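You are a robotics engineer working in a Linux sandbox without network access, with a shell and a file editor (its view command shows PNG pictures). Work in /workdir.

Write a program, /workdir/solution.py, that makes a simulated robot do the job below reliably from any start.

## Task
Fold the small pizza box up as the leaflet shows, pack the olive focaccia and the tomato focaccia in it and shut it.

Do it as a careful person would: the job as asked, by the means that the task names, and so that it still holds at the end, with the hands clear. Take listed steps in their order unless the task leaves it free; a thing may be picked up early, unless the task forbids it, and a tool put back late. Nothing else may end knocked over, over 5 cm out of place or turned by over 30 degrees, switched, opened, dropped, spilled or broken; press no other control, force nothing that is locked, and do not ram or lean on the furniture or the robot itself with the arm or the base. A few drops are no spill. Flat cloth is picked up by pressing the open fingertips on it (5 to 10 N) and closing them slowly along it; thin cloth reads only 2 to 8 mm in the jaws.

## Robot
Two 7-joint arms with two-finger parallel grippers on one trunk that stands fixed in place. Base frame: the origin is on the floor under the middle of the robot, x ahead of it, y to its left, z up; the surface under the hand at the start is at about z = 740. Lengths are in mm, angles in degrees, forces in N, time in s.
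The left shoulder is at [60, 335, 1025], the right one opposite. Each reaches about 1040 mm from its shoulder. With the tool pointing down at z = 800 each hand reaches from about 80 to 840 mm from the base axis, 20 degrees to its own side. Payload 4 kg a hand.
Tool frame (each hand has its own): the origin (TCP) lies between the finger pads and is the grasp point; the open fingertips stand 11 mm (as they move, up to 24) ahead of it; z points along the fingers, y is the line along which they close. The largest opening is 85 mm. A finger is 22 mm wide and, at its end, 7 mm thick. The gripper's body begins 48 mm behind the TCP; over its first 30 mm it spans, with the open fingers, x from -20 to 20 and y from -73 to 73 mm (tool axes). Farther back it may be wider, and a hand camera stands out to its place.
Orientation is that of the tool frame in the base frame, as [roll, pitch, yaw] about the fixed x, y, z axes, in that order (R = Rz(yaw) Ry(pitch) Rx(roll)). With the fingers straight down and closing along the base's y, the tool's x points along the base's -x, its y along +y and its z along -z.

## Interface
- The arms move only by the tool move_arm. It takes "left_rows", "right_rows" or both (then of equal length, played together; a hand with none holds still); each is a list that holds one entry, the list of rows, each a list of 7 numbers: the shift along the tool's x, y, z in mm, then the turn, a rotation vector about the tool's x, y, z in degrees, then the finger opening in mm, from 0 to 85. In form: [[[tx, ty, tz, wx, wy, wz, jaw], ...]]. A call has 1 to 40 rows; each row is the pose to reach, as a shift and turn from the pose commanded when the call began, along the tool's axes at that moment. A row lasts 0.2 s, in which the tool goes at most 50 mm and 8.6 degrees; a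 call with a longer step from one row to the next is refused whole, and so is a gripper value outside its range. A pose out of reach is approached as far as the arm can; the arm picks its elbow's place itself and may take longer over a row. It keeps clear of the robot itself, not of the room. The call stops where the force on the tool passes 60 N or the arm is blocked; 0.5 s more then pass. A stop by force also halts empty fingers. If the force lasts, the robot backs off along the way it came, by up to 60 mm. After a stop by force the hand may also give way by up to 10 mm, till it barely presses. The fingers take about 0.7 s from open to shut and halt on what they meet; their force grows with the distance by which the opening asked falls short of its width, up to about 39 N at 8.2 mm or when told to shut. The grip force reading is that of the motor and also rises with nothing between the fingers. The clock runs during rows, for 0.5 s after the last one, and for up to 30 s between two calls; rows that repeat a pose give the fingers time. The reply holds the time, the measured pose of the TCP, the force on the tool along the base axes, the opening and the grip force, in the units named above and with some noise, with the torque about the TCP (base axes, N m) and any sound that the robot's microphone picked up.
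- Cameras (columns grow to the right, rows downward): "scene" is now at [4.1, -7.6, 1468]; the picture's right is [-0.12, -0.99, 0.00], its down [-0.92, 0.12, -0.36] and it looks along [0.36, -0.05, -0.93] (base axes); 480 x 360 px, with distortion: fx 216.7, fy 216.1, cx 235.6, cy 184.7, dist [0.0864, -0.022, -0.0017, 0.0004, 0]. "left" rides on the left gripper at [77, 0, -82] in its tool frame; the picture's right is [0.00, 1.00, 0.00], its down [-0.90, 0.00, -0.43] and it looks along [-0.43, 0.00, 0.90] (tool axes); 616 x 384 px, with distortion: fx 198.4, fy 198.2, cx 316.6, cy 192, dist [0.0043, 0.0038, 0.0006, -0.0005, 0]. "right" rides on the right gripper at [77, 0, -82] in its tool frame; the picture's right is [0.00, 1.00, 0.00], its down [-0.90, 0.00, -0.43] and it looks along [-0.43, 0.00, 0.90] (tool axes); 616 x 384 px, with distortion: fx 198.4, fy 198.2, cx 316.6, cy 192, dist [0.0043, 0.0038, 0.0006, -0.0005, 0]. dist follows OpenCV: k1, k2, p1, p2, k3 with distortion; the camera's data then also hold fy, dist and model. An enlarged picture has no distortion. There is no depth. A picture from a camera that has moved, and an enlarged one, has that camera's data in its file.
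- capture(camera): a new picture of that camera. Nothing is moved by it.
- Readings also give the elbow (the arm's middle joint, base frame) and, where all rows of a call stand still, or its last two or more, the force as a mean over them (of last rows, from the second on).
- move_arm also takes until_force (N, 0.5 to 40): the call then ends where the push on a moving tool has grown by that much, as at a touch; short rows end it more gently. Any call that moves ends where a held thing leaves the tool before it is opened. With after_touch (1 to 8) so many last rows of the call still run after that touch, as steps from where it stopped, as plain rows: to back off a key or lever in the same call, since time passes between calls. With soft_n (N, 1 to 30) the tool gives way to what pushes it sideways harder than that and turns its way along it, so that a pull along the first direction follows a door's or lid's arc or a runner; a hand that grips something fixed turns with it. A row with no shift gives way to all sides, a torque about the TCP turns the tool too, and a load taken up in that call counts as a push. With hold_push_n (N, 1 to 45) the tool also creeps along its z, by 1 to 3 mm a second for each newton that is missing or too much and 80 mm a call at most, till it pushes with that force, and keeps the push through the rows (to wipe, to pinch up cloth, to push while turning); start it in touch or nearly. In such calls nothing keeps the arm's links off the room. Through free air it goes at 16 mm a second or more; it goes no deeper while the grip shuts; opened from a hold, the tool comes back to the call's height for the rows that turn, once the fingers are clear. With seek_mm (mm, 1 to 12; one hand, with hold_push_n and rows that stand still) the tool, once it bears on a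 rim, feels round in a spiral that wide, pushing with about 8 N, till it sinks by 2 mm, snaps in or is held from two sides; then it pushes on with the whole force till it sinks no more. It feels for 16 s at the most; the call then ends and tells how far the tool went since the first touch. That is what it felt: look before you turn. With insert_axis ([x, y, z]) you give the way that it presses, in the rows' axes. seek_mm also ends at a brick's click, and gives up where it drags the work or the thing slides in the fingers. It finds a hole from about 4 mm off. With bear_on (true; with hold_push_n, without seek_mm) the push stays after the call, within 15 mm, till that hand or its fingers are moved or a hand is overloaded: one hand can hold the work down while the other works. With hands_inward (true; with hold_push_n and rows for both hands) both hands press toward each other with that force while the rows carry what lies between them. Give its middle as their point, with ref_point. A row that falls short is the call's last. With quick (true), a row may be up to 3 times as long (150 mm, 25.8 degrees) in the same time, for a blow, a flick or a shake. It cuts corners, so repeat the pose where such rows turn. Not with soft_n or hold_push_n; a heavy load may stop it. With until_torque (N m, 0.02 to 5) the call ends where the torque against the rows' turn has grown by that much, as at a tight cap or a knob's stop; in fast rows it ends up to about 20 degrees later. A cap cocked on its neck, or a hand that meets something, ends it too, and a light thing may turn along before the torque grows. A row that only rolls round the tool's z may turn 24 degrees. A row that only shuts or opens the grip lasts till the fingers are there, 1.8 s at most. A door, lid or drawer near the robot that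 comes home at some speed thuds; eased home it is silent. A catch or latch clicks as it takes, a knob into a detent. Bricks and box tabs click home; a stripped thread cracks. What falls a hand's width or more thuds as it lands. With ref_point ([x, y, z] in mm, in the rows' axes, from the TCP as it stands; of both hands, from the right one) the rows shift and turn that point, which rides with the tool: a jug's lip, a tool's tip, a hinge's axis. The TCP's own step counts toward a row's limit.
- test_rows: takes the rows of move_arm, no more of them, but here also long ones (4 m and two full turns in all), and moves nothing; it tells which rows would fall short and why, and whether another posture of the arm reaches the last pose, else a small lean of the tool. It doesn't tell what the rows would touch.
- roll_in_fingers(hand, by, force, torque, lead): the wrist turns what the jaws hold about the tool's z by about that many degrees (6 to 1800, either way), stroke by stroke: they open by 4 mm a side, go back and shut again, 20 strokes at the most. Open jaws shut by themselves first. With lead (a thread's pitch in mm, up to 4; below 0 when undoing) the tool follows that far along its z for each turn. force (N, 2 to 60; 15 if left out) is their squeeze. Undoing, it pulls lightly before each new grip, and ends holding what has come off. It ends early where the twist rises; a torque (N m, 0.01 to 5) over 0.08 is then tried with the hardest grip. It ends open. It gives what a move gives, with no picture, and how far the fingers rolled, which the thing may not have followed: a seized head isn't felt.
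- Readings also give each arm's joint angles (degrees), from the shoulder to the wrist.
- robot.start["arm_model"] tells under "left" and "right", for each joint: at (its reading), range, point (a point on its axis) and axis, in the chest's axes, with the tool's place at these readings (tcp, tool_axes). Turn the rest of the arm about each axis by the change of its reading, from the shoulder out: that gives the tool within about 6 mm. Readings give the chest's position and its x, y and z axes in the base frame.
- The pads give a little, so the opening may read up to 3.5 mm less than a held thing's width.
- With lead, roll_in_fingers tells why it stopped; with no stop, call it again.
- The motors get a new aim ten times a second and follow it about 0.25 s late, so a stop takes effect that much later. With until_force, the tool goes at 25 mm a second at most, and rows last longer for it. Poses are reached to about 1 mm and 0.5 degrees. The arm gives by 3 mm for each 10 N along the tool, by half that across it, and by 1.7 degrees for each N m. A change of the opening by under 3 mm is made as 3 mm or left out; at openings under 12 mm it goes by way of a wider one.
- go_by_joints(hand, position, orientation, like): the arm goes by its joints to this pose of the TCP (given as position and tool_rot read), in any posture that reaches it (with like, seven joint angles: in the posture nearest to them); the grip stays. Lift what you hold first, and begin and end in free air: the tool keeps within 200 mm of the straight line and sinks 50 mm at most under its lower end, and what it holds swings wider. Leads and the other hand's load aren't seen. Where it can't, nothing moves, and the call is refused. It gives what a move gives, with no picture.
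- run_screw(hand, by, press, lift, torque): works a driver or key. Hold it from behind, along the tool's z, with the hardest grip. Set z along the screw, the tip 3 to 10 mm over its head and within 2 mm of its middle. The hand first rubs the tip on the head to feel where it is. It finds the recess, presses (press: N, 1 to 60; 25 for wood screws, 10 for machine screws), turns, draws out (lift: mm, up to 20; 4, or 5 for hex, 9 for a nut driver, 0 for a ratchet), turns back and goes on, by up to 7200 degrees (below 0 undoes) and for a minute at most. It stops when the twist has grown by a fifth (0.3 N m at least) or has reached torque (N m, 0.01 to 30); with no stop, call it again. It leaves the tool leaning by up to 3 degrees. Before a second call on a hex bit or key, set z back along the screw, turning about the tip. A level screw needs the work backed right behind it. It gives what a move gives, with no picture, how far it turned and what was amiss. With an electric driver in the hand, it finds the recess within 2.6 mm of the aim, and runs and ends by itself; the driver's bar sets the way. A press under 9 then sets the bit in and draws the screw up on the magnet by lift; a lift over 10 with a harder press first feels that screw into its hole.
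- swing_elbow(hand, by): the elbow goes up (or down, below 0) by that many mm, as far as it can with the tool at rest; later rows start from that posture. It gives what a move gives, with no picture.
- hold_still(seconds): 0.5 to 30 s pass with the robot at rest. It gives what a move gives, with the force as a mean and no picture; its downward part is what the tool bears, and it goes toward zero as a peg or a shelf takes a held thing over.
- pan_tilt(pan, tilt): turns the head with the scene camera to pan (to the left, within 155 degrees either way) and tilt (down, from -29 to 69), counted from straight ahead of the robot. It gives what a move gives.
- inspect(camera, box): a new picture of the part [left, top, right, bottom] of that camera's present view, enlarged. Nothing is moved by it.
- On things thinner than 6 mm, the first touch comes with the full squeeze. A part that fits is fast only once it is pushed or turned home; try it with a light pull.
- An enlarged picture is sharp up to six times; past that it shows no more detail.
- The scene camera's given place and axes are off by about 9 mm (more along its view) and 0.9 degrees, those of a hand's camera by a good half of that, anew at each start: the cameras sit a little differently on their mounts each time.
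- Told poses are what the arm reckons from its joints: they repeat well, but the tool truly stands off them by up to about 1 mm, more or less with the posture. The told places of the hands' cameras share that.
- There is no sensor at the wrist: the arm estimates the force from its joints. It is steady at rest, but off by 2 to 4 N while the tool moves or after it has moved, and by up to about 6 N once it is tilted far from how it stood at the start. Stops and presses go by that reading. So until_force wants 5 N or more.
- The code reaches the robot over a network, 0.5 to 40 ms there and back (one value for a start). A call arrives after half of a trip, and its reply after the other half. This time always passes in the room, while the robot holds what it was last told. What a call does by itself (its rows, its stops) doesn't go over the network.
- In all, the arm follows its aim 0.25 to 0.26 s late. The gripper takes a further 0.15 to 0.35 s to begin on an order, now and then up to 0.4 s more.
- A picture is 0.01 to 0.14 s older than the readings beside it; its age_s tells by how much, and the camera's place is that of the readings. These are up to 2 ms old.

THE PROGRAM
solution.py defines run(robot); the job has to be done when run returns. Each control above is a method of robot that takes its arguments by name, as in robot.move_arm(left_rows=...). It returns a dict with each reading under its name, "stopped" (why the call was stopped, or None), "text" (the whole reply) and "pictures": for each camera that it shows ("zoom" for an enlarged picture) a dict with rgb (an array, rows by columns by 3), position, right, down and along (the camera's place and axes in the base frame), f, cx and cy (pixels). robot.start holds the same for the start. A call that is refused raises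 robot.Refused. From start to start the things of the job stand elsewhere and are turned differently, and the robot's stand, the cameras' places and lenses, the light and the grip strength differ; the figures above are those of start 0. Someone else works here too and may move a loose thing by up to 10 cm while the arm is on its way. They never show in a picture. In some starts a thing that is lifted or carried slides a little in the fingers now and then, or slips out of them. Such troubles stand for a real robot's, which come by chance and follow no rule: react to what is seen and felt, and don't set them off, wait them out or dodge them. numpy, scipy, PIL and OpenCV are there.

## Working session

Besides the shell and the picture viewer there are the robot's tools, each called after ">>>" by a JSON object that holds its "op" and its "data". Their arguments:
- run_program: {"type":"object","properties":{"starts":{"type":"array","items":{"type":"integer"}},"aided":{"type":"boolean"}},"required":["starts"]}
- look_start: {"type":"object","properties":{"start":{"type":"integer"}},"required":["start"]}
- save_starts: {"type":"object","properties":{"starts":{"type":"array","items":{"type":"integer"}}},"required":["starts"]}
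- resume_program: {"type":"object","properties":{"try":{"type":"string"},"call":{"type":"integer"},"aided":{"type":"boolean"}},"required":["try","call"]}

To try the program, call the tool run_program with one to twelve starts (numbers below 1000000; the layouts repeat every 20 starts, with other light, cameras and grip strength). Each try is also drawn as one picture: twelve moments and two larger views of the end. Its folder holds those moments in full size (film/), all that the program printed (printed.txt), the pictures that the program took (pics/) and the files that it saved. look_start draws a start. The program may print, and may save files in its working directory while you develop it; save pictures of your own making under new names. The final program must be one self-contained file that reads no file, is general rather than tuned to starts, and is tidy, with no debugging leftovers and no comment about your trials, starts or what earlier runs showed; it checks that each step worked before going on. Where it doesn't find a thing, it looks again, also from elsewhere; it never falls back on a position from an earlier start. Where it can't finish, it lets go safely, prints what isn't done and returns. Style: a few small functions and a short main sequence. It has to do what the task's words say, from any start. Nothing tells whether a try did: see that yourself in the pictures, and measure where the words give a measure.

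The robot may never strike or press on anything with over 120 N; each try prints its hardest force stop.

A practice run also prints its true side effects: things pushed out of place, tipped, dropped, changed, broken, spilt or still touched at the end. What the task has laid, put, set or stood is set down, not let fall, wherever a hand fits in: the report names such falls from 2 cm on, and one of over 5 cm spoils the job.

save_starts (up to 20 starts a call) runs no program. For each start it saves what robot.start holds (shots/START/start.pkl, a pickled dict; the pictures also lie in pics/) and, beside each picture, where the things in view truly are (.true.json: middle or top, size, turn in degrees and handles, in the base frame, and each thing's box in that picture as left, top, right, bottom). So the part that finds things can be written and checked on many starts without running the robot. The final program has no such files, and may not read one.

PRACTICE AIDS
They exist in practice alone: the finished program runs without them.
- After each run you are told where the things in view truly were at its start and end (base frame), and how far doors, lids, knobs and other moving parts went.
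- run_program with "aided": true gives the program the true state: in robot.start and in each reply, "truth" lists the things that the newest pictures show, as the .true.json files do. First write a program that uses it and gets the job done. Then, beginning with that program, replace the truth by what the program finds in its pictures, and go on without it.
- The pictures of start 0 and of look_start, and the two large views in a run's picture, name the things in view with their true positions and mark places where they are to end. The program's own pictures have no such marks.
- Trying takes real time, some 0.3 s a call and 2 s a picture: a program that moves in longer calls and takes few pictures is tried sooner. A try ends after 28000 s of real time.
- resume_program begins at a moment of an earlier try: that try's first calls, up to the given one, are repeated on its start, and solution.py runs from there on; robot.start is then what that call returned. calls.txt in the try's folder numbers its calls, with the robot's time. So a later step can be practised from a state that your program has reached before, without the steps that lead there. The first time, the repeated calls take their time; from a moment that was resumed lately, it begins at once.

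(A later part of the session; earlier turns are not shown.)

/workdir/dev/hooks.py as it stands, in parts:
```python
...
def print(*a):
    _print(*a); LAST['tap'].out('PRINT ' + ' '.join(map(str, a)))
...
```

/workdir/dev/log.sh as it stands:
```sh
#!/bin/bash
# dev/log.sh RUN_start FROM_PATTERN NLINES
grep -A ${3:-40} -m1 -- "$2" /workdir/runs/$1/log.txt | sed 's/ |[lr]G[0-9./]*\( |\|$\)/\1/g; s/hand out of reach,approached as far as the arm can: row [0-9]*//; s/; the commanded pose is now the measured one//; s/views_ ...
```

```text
truly, parts that move: small pizza box left side turns from 90 (shut) to 0 (open) degrees: 0 at the start, 0 to 146 on the way, 89.6 at the end; small pizza box left front ear turns from 90 (shut) to 0 (open) degrees: -0 at the start, -27.9 to 144.7 on the way, 89.6 at the end; small pizza box left back ear turns from 90 (shut) to 0 (open) degrees: 0 at the start, -27.9 to 172 on the way, 89.6 at the end; small pizza box front wall turns from 90 (shut) to 0 (open) degrees: -0 at the start, -0 to 90.5 on the way, 89.4 at the end; small pizza box back wall turns from 90 (shut) to 0 (open) degrees: -0 at the start, -0.6 to 90.7 on the way, 88.5 at the end; small pizza box wall top turns from 90 (shut) to 0 (open) degrees: -0 at the start, -0 to 138.6 on the way, 88.8 at the end; small pizza box inner wall turns from 90 (shut) to 0 (open) degrees: -0 at the start, -0.1 to 116.8 on the way, 90.4 at the end; small pizza box right side turns from 90 (shut) to 0 (open) degrees: 0 at the start, 0 to 149.1 on the way, 89.6 at the end
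fold_front: the inner wall does not close on the ears

start 25: the program ran to its end; ended at 200 s after 94 calls; force stops 0; side effects: pizza board was pushed out of place; picture: runs/055_start25/film.png
truly, at the start (base frame, mm): small pizza box middle [478.0, 105.0, 741.0], turned -86.0 degrees; olive focaccia middle [557.0, -146.0, 758.0], turned 176.0 degrees; small pizza box inside top [480.0, 105.0, 743.0], turned -86.0 degrees; tomato focaccia middle [473.0, -143.0, 758.0], turned -180.0 degrees; small pizza box front wall middle [372.0, 96.0, 741.0], turned to -0.0 degrees (shut 90.0, open 0.0); small pizza box left side middle [470.0, 218.0, 741.0], turned to 0.0 degrees (shut 90.0, open 0.0); focaccia board middle [515.0, -144.0, 744.0], turned 178.0 degrees; small pizza box left front ear middle [362.0, 210.0, 741.0], turned to -0.0 degrees (shut 90.0, open 0.0); small pizza box wall top middle [344.0, 94.0, 741.0], turned to -0.0 degrees (shut 90.0, open 0.0); small pizza box inner wall middle [317.0, 92.0, 741.0], turned to 0.0 degrees (shut 90.0, open 0.0); small pizza box back wall middle [584.0, 113.0, 741.0], turned to -0.0 degrees (shut 90.0, open 0.0); small pizza box right side middle [487.0, -9.0, 741.0], turned to 0.0 degrees (shut 90.0, open 0.0); small pizza box right front ear middle [380.0, -17.0, 741.0], turned to -0.0 degrees (shut 90.0, open 0.0); small pizza box left back ear middle [575.0, 226.0, 741.0], turned to 0.0 degrees (shut 90.0, open 0.0); small pizza box right back ear middle [592.0, -1.0, 741.0], turned to 0.0 degrees (shut 90.0, open 0.0); small pizza box lid middle [685.0, 120.0, 741.0], turned to 0.0 degrees (shut 90.0, open 0.0)
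truly, at the end (base frame, mm): small pizza box middle [508.0, 5.0, 741.0], turned -87.0 degrees; olive focaccia middle [565.0, -206.0, 758.0], turned -179.0 degrees; small pizza box inside top [509.0, 5.0, 743.0], turned -87.0 degrees; tomato focaccia middle [481.0, -210.0, 758.0], turned -176.0 degrees; small pizza box left back ear middle [607.0, 113.0, 763.0], turned to -15.3 degrees (shut 90.0, open 0.0); small pizza box right back ear middle [619.0, -103.0, 742.0], turned to 0.1 degrees (shut 90.0, open 0.0); small pizza box right side middle [514.0, -109.0, 742.0], turned to 0.1 degrees (shut 90.0, open 0.0); small pizza box left side middle [503.0, 101.0, 765.0], turned to 72.7 degrees (shut 90.0, open 0.0); focaccia board middle [524.0, -212.0, 744.0], turned -177.0 degrees; small pizza box back wall middle [614.0, 10.0, 742.0], turned to 0.0 degrees (shut 90.0, open 0.0); small pizza box right lid wing middle [723.0, -87.0, 742.0], turned to 0.0 degrees (shut 90.0, open 0.0); small pizza box right front ear middle [406.0, -114.0, 742.0], turned to 0.0 degrees (shut 90.0, open 0.0); small pizza box left lid wing middle [713.0, 119.0, 742.0], turned to 0.0 degrees (shut 90.0, open 0.0); small pizza box left front ear middle [396.0, 103.0, 763.0], turned to -14.4 degrees (shut 90.0, open 0.0); small pizza box lid middle [715.0, 16.0, 742.0], turned to -0.0 degrees (shut 90.0, open 0.0); small pizza box front wall middle [402.0, 0.0, 742.0], turned to 0.0 degrees (shut 90.0, open 0.0)
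truly, parts that move: small pizza box front wall turns from 90 (shut) to 0 (open) degrees: -0 at the start, -0 to -0 on the way, 0 at the end; small pizza box left side turns from 90 (shut) to 0 (open) degrees: 0 at the start, 0 to 148.3 on the way, 72.7 at the end; small pizza box left front ear turns from 90 (shut) to 0 (open) degrees: -0 at the start, -38.7 to 0.1 on the way, -14.4 at the end; small pizza box wall top turns from 90 (shut) to 0 (open) degrees: -0 at the start, -0 to -0 on the way, 0 at the end; small pizza box inner wall turns from 90 (shut) to 0 (open) degrees: 0 at the start, 0 to 0 on the way, 0 at the end; small pizza box back wall turns from 90 (shut) to 0 (open) degrees: -0 at the start, -0 to -0 on the way, 0 at the end; small pizza box right side turns from 90 (shut) to 0 (open) degrees: 0 at the start, 0 to 0.1 on the way, 0.1 at the end; small pizza box right front ear turns from 90 (shut) to 0 (open) degrees: -0 at the start, -0 to 0.1 on the way, 0 at the end
Not done: fold_side did not take

start 28: the program ran to its end; ended at 661 s after 379 calls; force stops 0; side effects: none; picture: runs/055_start28/film.png
truly, at the start (base frame, mm): small pizza box middle [515.0, 166.0, 741.0], turned -92.0 degrees; olive focaccia middle [566.0, -148.0, 758.0], turned 90.0 degrees; small pizza box inside top [517.0, 166.0, 743.0], turned -92.0 degrees; tomato focaccia middle [562.0, -64.0, 758.0], turned 94.0 degrees; small pizza box left side middle [519.0, 280.0, 741.0], turned to 0.0 degrees (shut 90.0, open 0.0); small pizza box left front ear middle [412.0, 283.0, 741.0], turned to -0.0 degrees (shut 90.0, open 0.0); small pizza box front wall middle [409.0, 170.0, 741.0], turned to -0.0 degrees (shut 90.0, open 0.0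); focaccia board middle [564.0, -106.0, 744.0], turned 92.0 degrees; small pizza box wall top middle [381.0, 171.0, 741.0], turned to -0.0 degrees (shut 90.0, open 0.0); small pizza box left back ear middle [625.0, 276.0, 741.0], turned to 0.0 degrees (shut 90.0, open 0.0); small pizza box back wall middle [622.0, 162.0, 741.0], turned to -0.0 degrees (shut 90.0, open 0.0); small pizza box inner wall middle [354.0, 172.0, 741.0], turned to 0.0 degrees (shut 90.0, open 0.0); small pizza box right side middle [511.0, 52.0, 741.0], turned to 0.0 degrees (shut 90.0, open 0.0); small pizza box right front ear middle [404.0, 56.0, 741.0], turned to -0.0 degrees (shut 90.0, open 0.0); small pizza box right back ear middle [617.0, 49.0, 741.0], turned to 0.0 degrees (shut 90.0, open 0.0); small pizza box left lid wing middle [729.0, 262.0, 741.0], turned to 0.0 degrees (shut 90.0, open 0.0)
truly, at the end (base frame, mm): small pizza box middle [398.0, 178.0, 741.0], turned -88.0 degrees; small pizza box inside top [400.0, 178.0, 743.0], turned -88.0 degrees; small pizza box right lid wing middle [404.0, 96.0, 768.0], turned to 99.0 degrees (shut 90.0, open 0.0); small pizza box right side middle [401.0, 88.0, 766.0], turned to 89.6 degrees (shut 90.0, open 0.0); small pizza box left lid wing middle [399.0, 259.0, 768.0], turned to 98.9 degrees (shut 90.0, open 0.0); small pizza box left side middle [395.0, 267.0, 766.0], turned to 89.6 degrees (shut 90.0, open 0.0); small pizza box lid middle [404.0, 178.0, 787.0], turned to 93.9 degrees (shut 90.0, open 0.0); small pizza box back wall middle [480.0, 180.0, 766.0], turned to 88.6 degrees (shut 90.0, open 0.0); small pizza box wall top middle [319.0, 175.0, 791.0], turned to 86.8 degrees (shut 90.0, open 0.0); focaccia board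 middle [565.0, -105.0, 744.0], turned 92.0 degrees; small pizza box inner wall middle [323.0, 175.0, 767.0], turned to 92.4 degrees (shut 90.0, open 0.0); small pizza box front wall middle [316.0, 175.0, 766.0], turned to 89.4 degrees (shut 90.0, open 0.0); pizza box leaflet middle [687.0, 598.0, 873.0], turned -82.0 degrees
truly, parts that move: small pizza box left side turns from 90 (shut) to 0 (open) degrees: 0 at the start, 0 to 147.9 on the way, 89.6 at the end; small pizza box left front ear turns from 90 (shut) to 0 (open) degrees: -0 at the start, -35.2 to 146.2 on the way, 89.6 at the end; small pizza box front wall turns from 90 (shut) to 0 (open) degrees: -0 at the start, -0 to 90.6 on the way, 89.4 at the end; small pizza box wall top turns from 90 (shut) to 0 (open) degrees: -0 at the start, -0 to 90.1 on the way, 86.8 at the end; small pizza box left back ear turns from 90 (shut) to 0 (open) degrees: 0 at the start, -35.2 to 169.5 on the way, 89.5 at the end; small pizza box back wall turns from 90 (shut) to 0 (open) degrees: -0 at the start, -0.9 to 90.7 on the way, 88.6 at the end; small pizza box inner wall turns from 90 (shut) to 0 (open) degrees: 0 at the start, 0 to 147.5 on the way, 92.4 at the end; small pizza box right side turns from 90 (shut) to 0 (open) degrees: 0 at the start, 0 to 158.5 on the way, 89.6 at the end
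Packing: stopped in row 8 (right hand): the held thing left the tool; the commanded pose is now the measured one

start 31: the program ran to its end; ended at 605 s after 325 calls; force stops 0; side effects: none; picture: runs/055_start31/film.png
truly, at the start (base frame, mm): small pizza box middle [509.0, 207.0, 741.0], turned -79.0 degrees; olive focaccia middle [560.0, -179.0, 758.0], turned 73.0 degrees; small pizza box inside top [511.0, 207.0, 743.0], turned -79.0 degrees; tomato focaccia middle [582.0, -98.0, 758.0], turned 77.0 degrees; small pizza box left side middle [487.0, 319.0, 741.0], turned to 0.0 degrees (shut 90.0, open 0.0); small pizza box left front ear middle [382.0, 298.0, 741.0], turned to -0.0 degrees (shut 90.0, open 0.0); small pizza box front wall middle [405.0, 187.0, 741.0], turned to -0.0 degrees (shut 90.0, open 0.0); small pizza box wall top middle [377.0, 182.0, 741.0], turned to -0.0 degrees (shut 90.0, open 0.0); small pizza box left back ear middle [591.0, 339.0, 741.0], turned to 0.0 degrees (shut 90.0, open 0.0); small pizza box inner wall middle [350.0, 177.0, 741.0], turned to 0.0 degrees (shut 90.0, open 0.0); focaccia board middle [571.0, -139.0, 744.0], turned 75.0 degrees; small pizza box back wall middle [613.0, 227.0, 741.0], turned to -0.0 degrees (shut 90.0, open 0.0); small pizza box right side middle [530.0, 96.0, 741.0], turned to 0.0 degrees (shut 90.0, open 0.0); small pizza box right front ear middle [425.0, 75.0, 741.0], turned to -0.0 degrees (shut 90.0, open 0.0); small pizza box left lid wing middle [696.0, 348.0, 741.0], turned to 0.0 degrees (shut 90.0, open 0.0); small pizza box right back ear middle [634.0, 116.0, 741.0], turned to 0.0 degrees (shut 90.0, open 0.0)
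truly, at the end (base frame, mm): small pizza box middle [400.0, 177.0, 741.0], turned -89.0 degrees; small pizza box inside top [401.0, 177.0, 743.0], turned -89.0 degrees; small pizza box right lid wing middle [405.0, 95.0, 768.0], turned to 99.1 degrees (shut 90.0, open 0.0); small pizza box right side middle [401.0, 88.0, 766.0], turned to 89.6 degrees (shut 90.0, open 0.0); small pizza box left lid wing middle [403.0, 258.0, 768.0], turned to 99.2 degrees (shut 90.0, open 0.0); small pizza box left side middle [398.0, 266.0, 766.0], turned to 89.6 degrees (shut 90.0, open 0.0); small pizza box lid middle [406.0, 177.0, 787.0], turned to 94.4 degrees (shut 90.0, open 0.0); small pizza box back wall middle [482.0, 178.0, 766.0], turned to 88.0 degrees (shut 90.0, open 0.0); small pizza box wall top middle [321.0, 175.0, 791.0], turned to 87.1 degrees (shut 90.0, open 0.0); small pizza box lid flap middle [329.0, 176.0, 764.0], turned to 85.4 degrees (shut 90.0, open 0.0); small pizza box inner wall middle [325.0, 176.0, 767.0], turned to 92.1 degrees (shut 90.0, open 0.0); small pizza box front wall middle [318.0, 175.0, 766.0], turned to 89.4 degrees (shut 90.0, open 0.0); focaccia board middle [571.0, -139.0, 744.0], turned 75.0 degrees; pizza box leaflet middle [748.0, 602.0, 873.0], turned -106.0 degrees
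truly, parts that move: small pizza box left side turns from 90 (shut) to 0 (open) degrees: 0 at the start, 0 to 150.3 on the way, 89.6 at the end; small pizza box left front ear turns from 90 (shut) to 0 (open) degrees: -0 at the start, -45.1 to 146.6 on the way, 89.6 at the end; small pizza box front wall turns from 90 (shut) to 0 (open) degrees: -0 at the start, -0 to 90.6 on the way, 89.4 at the end; small pizza box wall top turns from 90 (shut) to 0 (open) degrees: -0 at the start, -0 to 90.8 on the way, 87.1 at the end; small pizza box left back ear turns from 90 (shut) to 0 (open) degrees: 0 at the start, -45.1 to 171.3 on the way, 89.7 at the end; small pizza box inner wall turns from 90 (shut) to 0 (open) degrees: 0 at the start, 0 to 146.6 on the way, 92.1 at the end; small pizza box back wall turns from 90 (shut) to 0 (open) degrees: -0 at the start, -1.2 to 90.7 on the way, 88 at the end; small pizza box right side turns from 90 (shut) to 0 (open) degrees: 0 at the start, 0 to 149.5 on the way, 89.6 at the end

start 34: the program ran to its end; ended at 717 s after 380 calls; force stops 1, the hardest at 60 N; side effects: none; picture: runs/055_start34/film.png
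truly, at the start (base frame, mm): small pizza box middle [484.0, 198.0, 741.0], turned -117.0 degrees; olive focaccia middle [593.0, -229.0, 758.0], turned 107.0 degrees; small pizza box inside top [486.0, 198.0, 743.0], turned -117.0 degrees; tomato focaccia middle [565.0, -149.0, 758.0], turned 111.0 degrees; small pizza box left side middle [536.0, 299.0, 741.0], turned to 0.0 degrees (shut 90.0, open 0.0); small pizza box back wall middle [579.0, 150.0, 741.0], turned to -0.0 degrees (shut 90.0, open 0.0); small pizza box front wall middle [390.0, 247.0, 741.0], turned to -0.0 degrees (shut 90.0, open 0.0); focaccia board middle [579.0, -189.0, 744.0], turned 109.0 degrees; small pizza box right side middle [432.0, 97.0, 741.0], turned to 0.0 degrees (shut 90.0, open 0.0); small pizza box left back ear middle [630.0, 251.0, 741.0], turned to 0.0 degrees (shut 90.0, open 0.0); small pizza box wall top middle [365.0, 260.0, 741.0], turned to -0.0 degrees (shut 90.0, open 0.0); small pizza box left front ear middle [441.0, 348.0, 741.0], turned to -0.0 degrees (shut 90.0, open 0.0); small pizza box right back ear middle [526.0, 49.0, 741.0], turned to 0.0 degrees (shut 90.0, open 0.0); small pizza box inner wall middle [341.0, 272.0, 741.0], turned to 0.0 degrees (shut 90.0, open 0.0); small pizza box right front ear middle [337.0, 147.0, 741.0], turned to -0.0 degrees (shut 90.0, open 0.0); small pizza box lid middle [669.0, 103.0, 741.0], turned to 0.0 degrees (shut 90.0, open 0.0)
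truly, at the end (base frame, mm): small pizza box middle [375.0, 84.0, 741.0], turned -88.0 degrees; small pizza box inside top [377.0, 84.0, 743.0], turned -88.0 degrees; small pizza box right lid wing middle [381.0, 2.0, 768.0], turned to 99.2 degrees (shut 90.0, open 0.0); small pizza box right side middle [377.0, -5.0, 766.0], turned to 89.7 degrees (shut 90.0, open 0.0); small pizza box left lid wing middle [377.0, 165.0, 768.0], turned to 100.2 degrees (shut 90.0, open 0.0); small pizza box left side middle [373.0, 173.0, 766.0], turned to 89.7 degrees (shut 90.0, open 0.0); small pizza box lid middle [382.0, 84.0, 787.0], turned to 94.4 degrees (shut 90.0, open 0.0); small pizza box back wall middle [457.0, 86.0, 766.0], turned to 88.0 degrees (shut 90.0, open 0.0); small pizza box wall top middle [296.0, 82.0, 791.0], turned to 85.4 degrees (shut 90.0, open 0.0); focaccia board middle [579.0, -189.0, 744.0], turned 109.0 degrees; small pizza box lid flap middle [305.0, 82.0, 764.0], turned to 85.4 degrees (shut 90.0, open 0.0); small pizza box inner wall middle [300.0, 82.0, 767.0], turned to 93.8 degrees (shut 90.0, open 0.0); small pizza box front wall middle [293.0, 82.0, 766.0], turned to 89.4 degrees (shut 90.0, open 0.0); pizza box leaflet middle [744.0, 540.0, 873.0], turned -88.0 degrees
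truly, parts that move: small pizza box left side turns from 90 (shut) to 0 (open) degrees: 0 at the start, 0 to 148.2 on the way, 89.7 at the end; small pizza box back wall turns from 90 (shut) to 0 (open) degrees: -0 at the start, -0.1 to 90.7 on the way, 88 at the end; small pizza box front wall turns from 90 (shut) to 0 (open) degrees: -0 at the start, -0 to 90.6 on the way, 89.4 at the end; small pizza box right side turns from 90 (shut) to 0 (open) degrees: 0 at the start, 0 to 145.3 on the way, 89.7 at the end; small pizza box left back ear turns from 90 (shut) to 0 (open) degrees: 0 at the start, -37.1 to 171.5 on the way, 92.4 at the end; small pizza box wall top turns from 90 (shut) to 0 (open) degrees: -0 at the start, -0 to 88.9 on the way, 85.4 at the end; small pizza box left front ear turns from 90 (shut) to 0 (open) degrees: -0 at the start, -37.1 to 144 on the way, 89.6 at the end; small pizza box right back ear turns from 90 (shut) to 0 (open) degrees: 0 at the start, -27 to 172 on the way, 92.4 at the end
fold_side: stopped in row 4 (right hand): the force on the tool passed its limit at 60 N (the readings are from after the stop) (hand on the other arm); the commanded pose is now the measured one

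start 39: the program ran to its end; ended at 601 s after 329 calls; force stops 0; side effects: none; picture: runs/055_start39/film.png
truly, at the start (base frame, mm): small pizza box middle [535.0, 209.0, 741.0], turned -89.0 degrees; olive focaccia middle [451.0, -152.0, 758.0], turned 118.0 degrees; small pizza box inside top [537.0, 209.0, 743.0], turned -89.0 degrees; tomato focaccia middle [409.0, -79.0, 758.0], turned 122.0 degrees; focaccia board middle [430.0, -116.0, 744.0], turned 120.0 degrees; small pizza box front wall middle [429.0, 207.0, 741.0], turned to -0.0 degrees (shut 90.0, open 0.0); small pizza box wall top middle [401.0, 207.0, 741.0], turned to -0.0 degrees (shut 90.0, open 0.0); small pizza box left side middle [533.0, 323.0, 741.0], turned to 0.0 degrees (shut 90.0, open 0.0); small pizza box left front ear middle [426.0, 321.0, 741.0], turned to -0.0 degrees (shut 90.0, open 0.0); small pizza box inner wall middle [374.0, 206.0, 741.0], turned to -0.0 degrees (shut 90.0, open 0.0); small pizza box right side middle [537.0, 95.0, 741.0], turned to 0.0 degrees (shut 90.0, open 0.0); small pizza box back wall middle [641.0, 211.0, 741.0], turned to -0.0 degrees (shut 90.0, open 0.0); small pizza box right front ear middle [430.0, 94.0, 741.0], turned to -0.0 degrees (shut 90.0, open 0.0); small pizza box left back ear middle [639.0, 324.0, 741.0], turned to 0.0 degrees (shut 90.0, open 0.0); small pizza box right back ear middle [643.0, 97.0, 741.0], turned to 0.0 degrees (shut 90.0, open 0.0); small yellow t-shirt middle [698.0, -360.0, 772.0], its own corners (two of the hem, then the upper outer ends) [[619.0, -365.0, 741.0], [691.0, -357.0, 741.0], [747.0, -459.0, 741.0], [643.0, -283.0, 741.0]], the middle of its top edge [782.0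, -383.0, 745.0], 21% lying open
truly, at the end (base frame, mm): small pizza box middle [397.0, 177.0, 741.0], turned -89.0 degrees; small pizza box inside top [399.0, 177.0, 743.0], turned -89.0 degrees; small pizza box right lid wing middle [404.0, 96.0, 768.0], turned to 99.0 degrees (shut 90.0, open 0.0); small pizza box left lid wing middle [400.0, 259.0, 768.0], turned to 99.2 degrees (shut 90.0, open 0.0); small pizza box right side middle [399.0, 88.0, 766.0], turned to 89.7 degrees (shut 90.0, open 0.0); small pizza box left side middle [395.0, 266.0, 766.0], turned to 89.7 degrees (shut 90.0, open 0.0); small pizza box lid middle [404.0, 177.0, 787.0], turned to 94.7 degrees (shut 90.0, open 0.0); small pizza box back wall middle [480.0, 179.0, 766.0], turned to 87.8 degrees (shut 90.0, open 0.0); focaccia board middle [430.0, -116.0, 744.0], turned 120.0 degrees; small pizza box wall top middle [319.0, 176.0, 790.0], turned to 92.1 degrees (shut 90.0, open 0.0); small pizza box lid flap middle [327.0, 176.0, 764.0], turned to 85.0 degrees (shut 90.0, open 0.0); small pizza box inner wall middle [323.0, 176.0, 766.0], turned to 87.1 degrees (shut 90.0, open 0.0); small pizza box front wall middle [316.0, 175.0, 766.0], turned to 89.4 degrees (shut 90.0, open 0.0); pizza box leaflet middle [704.0, 634.0, 873.0], turned -91.0 degrees
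truly, parts that move: small pizza box front wall turns from 90 (shut) to 0 (open) degrees: -0 at the start, -0 to 90.5 on the way, 89.4 at the end; small pizza box wall top turns from 90 (shut) to 0 (open) degrees: -0 at the start, -0 to 126.6 on the way, 92.1 at the end; small pizza box left side turns from 90 (shut) to 0 (open) degrees: 0 at the start, 0 to 147.4 on the way, 89.7 at the end; small pizza box left front ear turns from 90 (shut) to 0 (open) degrees: -0 at the start, -34.3 to 144.3 on the way, 89.6 at the end; small pizza box inner wall turns from 90 (shut) to 0 (open) degrees: -0 at the start, -0 to 106.6 on the way, 87.1 at the end; small pizza box right side turns from 90 (shut) to 0 (open) degrees: 0 at the start, 0 to 149.8 on the way, 89.7 at the end; small pizza box back wall turns from 90 (shut) to 0 (open) degrees: -0 at the start, -0.3 to 90.7 on the way, 87.8 at the end; small pizza box right front ear turns from 90 (shut) to 0 (open) degrees: -0 at the start, -42.5 to 147.3 on the way, 89.6 at the end

start 38: the program ran to its end; ended at 631 s after 336 calls; force stops 0; side effects: none; picture: runs/055_start38/film.png
truly, at the start (base frame, mm): small pizza box middle [390.0, 228.0, 741.0], turned -137.0 degrees; olive focaccia middle [367.0, -237.0, 758.0], turned 54.0 degrees; small pizza box inside top [392.0, 227.0, 743.0], turned -137.0 degrees; tomato focaccia middle [413.0, -167.0, 758.0], turned 58.0 degrees; focaccia board middle [390.0, -202.0, 744.0], turned 56.0 degrees; small pizza box left side middle [473.0, 306.0, 741.0], turned to 0.0 degrees (shut 90.0, open 0.0); small pizza box right lid wing middle [460.0, 4.0, 741.0], turned to 0.0 degrees (shut 90.0, open 0.0); small pizza box left back ear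 middle [546.0, 230.0, 741.0], turned to 0.0 degrees (shut 90.0, open 0.0); small pizza box left front ear middle [399.0, 384.0, 741.0], turned to -0.0 degrees (shut 90.0, open 0.0); small pizza box back wall middle [464.0, 151.0, 741.0], turned to -0.0 degrees (shut 90.0, open 0.0); small pizza box front wall middle [317.0, 305.0, 741.0], turned to -0.0 degrees (shut 90.0, open 0.0); small pizza box lid flap middle [599.0, 8.0, 741.0], turned to 0.0 degrees (shut 90.0, open 0.0); small pizza box right back ear middle [381.0, 73.0, 741.0], turned to 0.0 degrees (shut 90.0, open 0.0); small pizza box wall top middle [298.0, 326.0, 741.0], turned to -0.0 degrees (shut 90.0, open 0.0); small pizza box lid middle [533.0, 78.0, 741.0], turned to 0.0 degrees (shut 90.0, open 0.0); small pizza box left lid wing middle [610.0, 147.0, 741.0], turned to 0.0 degrees (shut 90.0, open 0.0)
truly, at the end (base frame, mm): small pizza box middle [398.0, 172.0, 741.0], turned -89.0 degrees; small pizza box inside top [400.0, 172.0, 743.0], turned -89.0 degrees; small pizza box right lid wing middle [404.0, 90.0, 768.0], turned to 98.9 degrees (shut 90.0, open 0.0); small pizza box left lid wing middle [401.0, 253.0, 768.0], turned to 99.2 degrees (shut 90.0, open 0.0); small pizza box right side middle [399.0, 83.0, 766.0], turned to 89.7 degrees (shut 90.0, open 0.0); small pizza box left side middle [396.0, 261.0, 766.0], turned to 90.0 degrees (shut 90.0, open 0.0); small pizza box lid middle [405.0, 172.0, 787.0], turned to 94.8 degrees (shut 90.0, open 0.0); small pizza box back wall middle [480.0, 173.0, 766.0], turned to 87.6 degrees (shut 90.0, open 0.0); small pizza box wall top middle [319.0, 170.0, 791.0], turned to 89.1 degrees (shut 90.0, open 0.0); small pizza box lid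 flap middle [328.0, 171.0, 764.0], turned to 84.9 degrees (shut 90.0, open 0.0); small pizza box inner wall middle [323.0, 170.0, 766.0], turned to 90.1 degrees (shut 90.0, open 0.0); small pizza box front wall middle [316.0, 170.0, 766.0], turned to 89.4 degrees (shut 90.0, open 0.0); focaccia board middle [390.0, -202.0, 744.0], turned 56.0 degrees; pizza box leaflet middle [707.0, 585.0, 873.0], turned -83.0 degrees
truly, parts that move: small pizza box left side turns from 90 (shut) to 0 (open) degrees: 0 at the start, 0 to 152.6 on the way, 90 at the end; small pizza box right lid wing turns from 90 (shut) to 0 (open) degrees: 0 at the start, 0 to 172 on the way, 98.9 at the end; small pizza box left back ear turns from 90 (shut) to 0 (open) degrees: 0 at the start, -52.8 to 170.8 on the way, 89.4 at the end; small pizza box left front ear turns from 90 (shut) to 0 (open) degrees: -0 at the start, -52.9 to 145.4 on the way, 89.6 at the end; small pizza box back wall turns from 90 (shut) to 0 (open) degrees: -0 at the start, -1.4 to 90.7 on the way, 87.6 at the end; small pizza box front wall turns from 90 (shut) to 0 (open) degrees: -0 at the start, -0 to 90.7 on the way, 89.4 at the end; small pizza box lid flap turns from 90 (shut) to 0 (open) degrees: 0 at the start, 0 to 113.9 on the way, 84.9 at the end; small pizza box right back ear turns from 90 (shut) to 0 (open) degrees: 0 at the start, -43.9 to 172 on the way, 89.5 at the end

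start 23: the program ran to its end; ended at 665 s after 365 calls; force stops 0; side effects: none; picture: runs/055_start23/film.png
truly, at the start (base frame, mm): small pizza box middle [376.0, 197.0, 741.0], turned -10.0 degrees; olive focaccia middle [340.0, -131.0, 758.0], turned 66.0 degrees; small pizza box inside top [377.0, 199.0, 743.0], turned -10.0 degrees; tomato focaccia middle [371.0, -53.0, 758.0], turned 70.0 degrees; focaccia board middle [356.0, -92.0, 744.0], turned 68.0 degrees; small pizza box right front ear middle [471.0, 73.0, 741.0], turned to -0.0 degrees (shut 90.0, open 0.0); small pizza box right lid wing middle [513.0, 388.0, 741.0], turned to 0.0 degrees (shut 90.0, open 0.0); small pizza box inner wall middle [350.0, 38.0, 741.0], turned to -0.0 degrees (shut 90.0, open 0.0); small pizza box wall top middle [354.0, 65.0, 741.0], turned to -0.0 degrees (shut 90.0, open 0.0); small pizza box right back ear middle [506.0, 283.0, 741.0], turned to 0.0 degrees (shut 90.0, open 0.0); small pizza box front wall middle [359.0, 93.0, 741.0], turned to -0.0 degrees (shut 90.0, open 0.0); small pizza box lid middle [411.0, 402.0, 741.0], turned to 0.0 degrees (shut 90.0, open 0.0); pizza box leaflet middle [740.0, 555.0, 873.0], turned -97.0 degrees; small pizza box back wall middle [394.0, 302.0, 741.0], turned to -0.0 degrees (shut 90.0, open 0.0); small pizza box lid flap middle [427.0, 497.0, 741.0], turned to 0.0 degrees (shut 90.0, open 0.0); small pizza box right side middle [489.0, 179.0, 741.0], turned to 0.0 degrees (shut 90.0, open 0.0)
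truly, at the end (base frame, mm): small pizza box middle [391.0, 137.0, 741.0], turned -88.0 degrees; small pizza box inside top [393.0, 137.0, 743.0], turned -88.0 degrees; small pizza box right lid wing middle [398.0, 56.0, 768.0], turned to 99.3 degrees (shut 90.0, open 0.0); small pizza box right side middle [393.0, 48.0, 766.0], turned to 89.6 degrees (shut 90.0, open 0.0); small pizza box left lid wing middle [393.0, 219.0, 768.0], turned to 99.3 degrees (shut 90.0, open 0.0); small pizza box left side middle [389.0, 226.0, 766.0], turned to 89.6 degrees (shut 90.0, open 0.0); small pizza box lid middle [398.0, 138.0, 787.0], turned to 94.6 degrees (shut 90.0, open 0.0); small pizza box back wall middle [473.0, 140.0, 766.0], turned to 87.9 degrees (shut 90.0, open 0.0); focaccia board middle [356.0, -92.0, 744.0], turned 68.0 degrees; small pizza box wall top middle [313.0, 135.0, 791.0], turned to 86.8 degrees (shut 90.0, open 0.0); small pizza box lid flap middle [321.0, 135.0, 764.0], turned to 85.2 degrees (shut 90.0, open 0.0); small pizza box inner wall middle [316.0, 135.0, 767.0], turned to 92.3 degrees (shut 90.0, open 0.0); small pizza box front wall middle [309.0, 135.0, 766.0], turned to 89.4 degrees (shut 90.0, open 0.0); pizza box leaflet middle [740.0, 555.0, 873.0], turned -97.0 degrees; small yellow t-shirt middle [648.0, -361.0, 772.0], its own corners (two of the hem, then the upper outer ends) [[569.0, -365.0, 741.0], [641.0, -357.0, 741.0], [697.0, -459.0, 741.0], [593.0, -284.0, 741.0]], the middle of its top edge [732.0, -384.0, 745.0], 21% lying open
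truly, parts that move: small pizza box right front ear turns from 90 (shut) to 0 (open) degrees: -0 at the start, -45.5 to 147.3 on the way, 89.6 at the end; small pizza box right lid wing turns from 90 (shut) to 0 (open) degrees: 0 at the start, 0 to 172 on the way, 99.3 at the end; small pizza box inner wall turns from 90 (shut) to 0 (open) degrees: -0 at the start, -0 to 146.4 on the way, 92.3 at the end; small pizza box wall top turns from 90 (shut) to 0 (open) degrees: -0 at the start, -0 to 90.5 on the way, 86.8 at the end; small pizza box right back ear turns from 90 (shut) to 0 (open) degrees: 0 at the start, -45.5 to 171 on the way, 90.1 at the end; small pizza box front wall turns from 90 (shut) to 0 (open) degrees: -0 at the start, -0 to 90.6 on the way, 89.4 at the end; small pizza box lid turns from 90 (shut) to 0 (open) degrees: 0 at the start, 0 to 94.6 on the way, 94.6 at the end; small pizza box back wall turns from 90 (shut) to 0 (open) degrees: -0 at the start, -0.7 to 90.7 on the way, 87.9 at the end

start 33: the program ran to its end; ended at 651 s after 357 calls; force stops 0; side effects: none; picture: runs/055_start33/film.png
truly, at the start (base frame, mm): small pizza box middle [436.0, 177.0, 741.0], turned 20.0 degrees; olive focaccia middle [405.0, -146.0, 758.0], turned -69.0 degrees; small pizza box inside top [435.0, 178.0, 743.0], turned 20.0 degrees; tomato focaccia middle [438.0, -223.0, 758.0], turned -65.0 degrees; small pizza box right back ear middle [507.0, 315.0, 741.0], turned to 0.0 degrees (shut 90.0, open 0.0); small pizza box right lid wing middle [462.0, 410.0, 741.0], turned to 0.0 degrees (shut 90.0, open 0.0); small pizza box right side middle [543.0, 215.0, 741.0], turned to 0.0 degrees (shut 90.0, open 0.0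); focaccia board middle [421.0, -184.0, 744.0], turned -67.0 degrees; small pizza box back wall middle [400.0, 277.0, 741.0], turned to -0.0 degrees (shut 90.0, open 0.0); small pizza box lid middle [365.0, 371.0, 741.0], turned to -0.0 degrees (shut 90.0, open 0.0); small pizza box right front ear middle [579.0, 114.0, 741.0], turned to -0.0 degrees (shut 90.0, open 0.0); small pizza box lid flap middle [333.0, 462.0, 741.0], turned to 0.0 degrees (shut 90.0, open 0.0); small pizza box inner wall middle [491.0, 25.0, 741.0], turned to -0.0 degrees (shut 90.0, open 0.0); small pizza box left back ear middle [293.0, 237.0, 741.0], turned to 0.0 degrees (shut 90.0, open 0.0); small pizza box left lid wing middle [267.0, 339.0, 741.0], turned to 0.0 degrees (shut 90.0, open 0.0); pizza box leaflet middle [843.0, 429.0, 873.0], turned -84.0 degrees
truly, at the end (base frame, mm): small pizza box middle [382.0, 114.0, 741.0], turned -89.0 degrees; small pizza box inside top [384.0, 114.0, 743.0], turned -89.0 degrees; small pizza box right lid wing middle [387.0, 32.0, 768.0], turned to 98.9 degrees (shut 90.0, open 0.0); small pizza box right side middle [384.0, 25.0, 766.0], turned to 89.5 degrees (shut 90.0, open 0.0); small pizza box left lid wing middle [384.0, 195.0, 768.0], turned to 99.2 degrees (shut 90.0, open 0.0); small pizza box left side middle [380.0, 203.0, 766.0], turned to 89.5 degrees (shut 90.0, open 0.0); small pizza box lid middle [388.0, 114.0, 787.0], turned to 93.5 degrees (shut 90.0, open 0.0); small pizza box back wall middle [464.0, 116.0, 766.0], turned to 88.9 degrees (shut 90.0, open 0.0); focaccia board middle [421.0, -184.0, 744.0], turned -67.0 degrees; small pizza box wall top middle [303.0, 112.0, 791.0], turned to 85.6 degrees (shut 90.0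, open 0.0); small pizza box inner wall middle [307.0, 112.0, 767.0], turned to 93.5 degrees (shut 90.0, open 0.0); small pizza box lid flap middle [311.0, 112.0, 764.0], turned to 86.5 degrees (shut 90.0, open 0.0); small pizza box front wall middle [300.0, 112.0, 766.0], turned to 89.4 degrees (shut 90.0, open 0.0); pizza box leaflet middle [843.0, 429.0, 873.0], turned -84.0 degrees
truly, parts that move: small pizza box right back ear turns from 90 (shut) to 0 (open) degrees: 0 at the start, -37.9 to 171.9 on the way, 89.5 at the end; small pizza box right lid wing turns from 90 (shut) to 0 (open) degrees: 0 at the start, 0 to 172 on the way, 98.9 at the end; small pizza box right side turns from 90 (shut) to 0 (open) degrees: 0 at the start, 0 to 148.3 on the way, 89.5 at the end; small pizza box back wall turns from 90 (shut) to 0 (open) degrees: -0 at the start, -0.3 to 90.7 on the way, 88.9 at the end; small pizza box lid turns from 90 (shut) to 0 (open) degrees: -0 at the start, -0.1 to 93.5 on the way, 93.5 at the end; small pizza box right front ear turns from 90 (shut) to 0 (open) degrees: -0 at the start, -38 to 147.6 on the way, 89.6 at the end; small pizza box lid flap turns from 90 (shut) to 0 (open) degrees: 0 at the start, 0 to 114.5 on the way, 86.5 at the end; small pizza box inner wall turns from 90 (shut) to 0 (open) degrees: -0 at the start, -0 to 150.9 on the way, 93.5 at the end

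start 20: the program ran to its end; ended at 645 s after 352 calls; force stops 0; side effects: none; picture: runs/055_start20/film.png
truly, at the start (base frame, mm): small pizza box middle [488.0, 160.0, 741.0], turned -106.0 degrees; olive focaccia middle [357.0, -179.0, 758.0], turned 37.0 degrees; small pizza box inside top [490.0, 159.0, 743.0], turned -106.0 degrees; tomato focaccia middle [423.0, -126.0, 758.0], turned 41.0 degrees; small pizza box left side middle [520.0, 269.0, 741.0], turned to 0.0 degrees (shut 90.0, open 0.0); pizza box leaflet middle [637.0, 544.0, 873.0], turned -93.0 degrees; small pizza box left back ear middle [621.0, 240.0, 741.0], turned to 0.0 degrees (shut 90.0, open 0.0); small pizza box left front ear middle [416.0, 298.0, 741.0], turned to -0.0 degrees (shut 90.0, open 0.0); small pizza box left lid wing middle [719.0, 201.0, 741.0], turned to 0.0 degrees (shut 90.0, open 0.0); small pizza box back wall middle [591.0, 130.0, 741.0], turned to -0.0 degrees (shut 90.0, open 0.0); focaccia board middle [390.0, -152.0, 744.0], turned 39.0 degrees; small pizza box front wall middle [386.0, 189.0, 741.0], turned to -0.0 degrees (shut 90.0, open 0.0); small pizza box wall top middle [359.0, 197.0, 741.0], turned to -0.0 degrees (shut 90.0, open 0.0); small pizza box lid middle [688.0, 102.0, 741.0], turned to 0.0 degrees (shut 90.0, open 0.0); small pizza box inner wall middle [333.0, 204.0, 741.0], turned to 0.0 degrees (shut 90.0, open 0.0); small pizza box right side middle [457.0, 50.0, 741.0], turned to 0.0 degrees (shut 90.0, open 0.0)
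truly, at the end (base frame, mm): small pizza box middle [382.0, 114.0, 741.0], turned -88.0 degrees; small pizza box inside top [384.0, 114.0, 743.0], turned -88.0 degrees; small pizza box right lid wing middle [389.0, 33.0, 768.0], turned to 99.2 degrees (shut 90.0, open 0.0); small pizza box right side middle [385.0, 25.0, 766.0], turned to 89.8 degrees (shut 90.0, open 0.0); small pizza box left lid wing middle [383.0, 195.0, 768.0], turned to 99.3 degrees (shut 90.0, open 0.0); small pizza box left side middle [379.0, 203.0, 766.0], turned to 89.8 degrees (shut 90.0, open 0.0); small pizza box lid middle [389.0, 114.0, 787.0], turned to 94.3 degrees (shut 90.0, open 0.0); small pizza box back wall middle [464.0, 117.0, 766.0], turned to 88.2 degrees (shut 90.0, open 0.0); focaccia board middle [390.0, -152.0, 744.0], turned 39.0 degrees; small pizza box wall top middle [304.0, 111.0, 791.0], turned to 87.0 degrees (shut 90.0, open 0.0); small pizza box lid flap middle [312.0, 111.0, 764.0], turned to 85.5 degrees (shut 90.0, open 0.0); small pizza box inner wall middle [307.0, 111.0, 767.0], turned to 92.2 degrees (shut 90.0, open 0.0); small pizza box front wall middle [300.0, 111.0, 766.0], turned to 89.4 degrees (shut 90.0, open 0.0); pizza box leaflet middle [637.0, 544.0, 873.0], turned -93.0 degrees
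truly, parts that move: small pizza box left side turns from 90 (shut) to 0 (open) degrees: 0 at the start, 0 to 154.4 on the way, 89.8 at the end; small pizza box left back ear turns from 90 (shut) to 0 (open) degrees: 0 at the start, -58.5 to 171.5 on the way, 94.4 at the end; small pizza box left front ear turns from 90 (shut) to 0 (open) degrees: -0 at the start, -58.6 to 147.7 on the way, 89.6 at the end; small pizza box left lid wing turns from 90 (shut) to 0 (open) degrees: 0 at the start, 0 to 172 on the way, 99.3 at the end; small pizza box back wall turns from 90 (shut) to 0 (open) degrees: -0 at the start, -0.9 to 90.7 on the way, 88.2 at the end; small pizza box front wall turns from 90 (shut) to 0 (open) degrees: -0 at the start, -0 to 90.7 on the way, 89.4 at the end; small pizza box wall top turns from 90 (shut) to 0 (open) degrees: -0 at the start, -0 to 90.4 on the way, 87 at the end; small pizza box lid turns from 90 (shut) to 0 (open) degrees: 0 at the start, -0.1 to 94.3 on the way, 94.3 at the end
Packing: stopped in row 2 (right hand): the held thing left the tool; the commanded pose is now the measured one
```

```bash
cd /workdir; dev/log.sh 055_start25 "unwind" 42 200;  dev/log.sh 055_start56 "## fold_side .1" 24 200; grep -B9 -A3 "60 N" runs/055_start34/log.txt | head -14 | cut -c1-200
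```

```text
1 unwind:219 board=(515,-144,744,178) olive=(557,-146,758,176) box=(478,105,741,-86) tomat=(473,-143,758,-180) E[25,17]
2 unwind:219  E[25,25]
7 spread:227  E[31,46]
10 look:668  E[84,85]
11 spread:227  E[59,85]
12 spread:227  E[59,62]
15 == blank t=34 box=[478.1,103.8,-85.3] err=[1.2,0.1,0.7]  share=0.97
survey edge=[276.0,0.0,0.0] leaflet=[627.0,364.0,-108.0] true=[]
17 drag_blank:732  E[43,52]
18 drag_blank:732  |lF[-2,2,16] |rF[-2,-3,12]
19 drag_blank:732 box=(492,120,742,-90)
wanted [492.0,120.0,-90.0]
20 look:668  E[58,62]
24 == look t=45 box=[492.4,119.3,-90.2] err=[0.7,0.4,-0.2]  share=1.00
24 ## fold_side [-1]
25 hold_down:684  E[26,21]
27 press:296 box=(492,120,741,-90) |rF[-2,-2,18]
28 press:300  |rF[-4,-6,29]
29 press:300  |rF[-6,-8,38]
30 crease:786  |lF[-2,2,10] |rF[-5,-7,38]
31 crease:787  |lF[-1,15,7] |rF[-5,-8,38]
32 crease:788 LS=46 |lF[-1,15,9] |rF[-5,-7,38]
33 crease:791 LS=19 box=(493,120,741,-90) |lF[-2,0,3] |rF[-5,-8,38]
34 crease:792 LBE=-3 LFE=-3 LS=137 |lF[-2,6,9] |rF[-5,-7,38]
35 crease:795 LBE=-39 LFE=-39 LS=148 |lF[2,6,5] |rF[-5,-7,38]
36 crease:797 LBE=-34 LFE=-34 LS=147 |lF[-1,6,4] |rF[-5,-7,38]
37 crease:798 LBE=-16 LFE=-15 LS=73 box=(493,122,741,-90) |rF[-3,-4,37]
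38 look:668 box=(491,120,742,-90) E[50,53]
43 == look t=88 box=[491.5,119.9,-90.1] err=[0.1,0.5,-0.1]  share=0.99
44 hold_down:684  E[23,20]
46 press:296 box=(491,120,741,-90) |rF[-2,-3,18]
47 press:300  |rF[-4,-9,29]
48 press:300  |rF[-5,-9,36]
49 crease:791 box=(491,121,741,-90) |rF[-5,-9,36]
74 ## fold_side [1]
75 hold_down:684  E[6,44]
77 press:296 box=(441,277,741,-97) |lF[-3,1,26]
78 press:300  |lF[-2,5,37]
79 press:300  |lF[-2,6,37]
80 crease:786  |lF[-2,5,36] |rF[-1,0,7]
81 crease:787  |lF[-2,6,36] |rF[-5,-20,10]
82 crease:788 RS=46 box=(441,279,741,-96) |lF[-3,6,36] |rF[-4,-15,10]
83 crease:791 RS=19 |lF[-3,6,37]
84 crease:792 RBE=-1 RFE=-2 RS=135 |lF[-4,7,38] |rF[-1,-6,6]
85 crease:795 RBE=-47 RFE=-47 RS=153 |lF[-4,7,37] |rF[-7,-18,21]
86 crease:797 RBE=-77 RFE=-77 RS=160 box=(442,279,741,-96) |lF[-4,7,37] |rF[-6,-16,17]
87 crease:798 RBE=-41 RFE=-41 RS=92 |lF[-4,6,36]
88 look:668 box=(441,279,742,-96) E[29,66] |lF[-4,0,-2]
89 look:668  |lF[-3,2,0]
93 == look t=173 box=[440.5,278.9,-96.3] err=[0.2,-0.4,-0.3] LBE=3/-13 share=0.92
93 ## fold_ears [-1]
94 hold_down:684  E[4,29] |lF[-2,1,-3]
95 hold_down:684  E[2,21] |lF[-3,0,-1]
96 press:296 box=(441,279,741,-96) |rF[-2,-3,16]
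97 press:300  |rF[-2,-3,16]
98 press:300  |rF[-2,-3,16]
76 hold_down:684  E[17,22]
77 hold_down:684 
78 press:296  |rF[-2,-3,19]
79 press:300  |rF[-4,-7,31] |rG85.6/2
80 press:300  |rF[-4,-8,37] |rG85.6/2
81 crease:791  |rF[-4,-8,37] |rG85.6/2
82 crease:792 LS=84 box=(499,70,742,-82) |lF[5,-2,-44] |rF[-4,4,46]
83 crease:795 box=(503,57,741,-82) E[25,19] |lF[-1,6,-15] |rF[-1,2,34] |rG86.0/2
84 crease:797 box=(502,57,741,-82) |lF[-1,6,-15] |rF[-2,1,34] |rG86.0/2
85 crease:798 box=(502,56,741,-82) |rF[0,-2,3] |rG85.2/1 TEXT stopped in row 4 (right hand): the force on the tool passed its limit at 60 N (the readings are from after the stop) (hand on the other ar
PRINT fold_side: stopped in row 4 (right hand): the force on the tool passed its limit at 60 N (the readings are from after the stop) (hand on the other arm); the commanded pose is now the measured on
86 let_go:287 box=(501,57,741,-82)
87 let_go:287 box=(501,57,742,-82)
88 views_from_above:668  E[48,54] |lF[0,3,1]
```

```bash
cd /workdir; python3 - <<'E'
from PIL import Image
import glob
f=sorted(glob.glob('runs/055_start25/pics/*scene.png'))[:3]; print(f)
ims=[Image.open(x).convert('RGB') for x in f]
m=Image.new('RGB',(480*len(ims),360))
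for i,im in enumerate(ims): m.paste(im,(480*i,0))
m.save('/tmp/m.png')
E
```

```text
['runs/055_start25/pics/000_scene.png', 'runs/055_start25/pics/006_scene.png', 'runs/055_start25/pics/019_scene.png']
```

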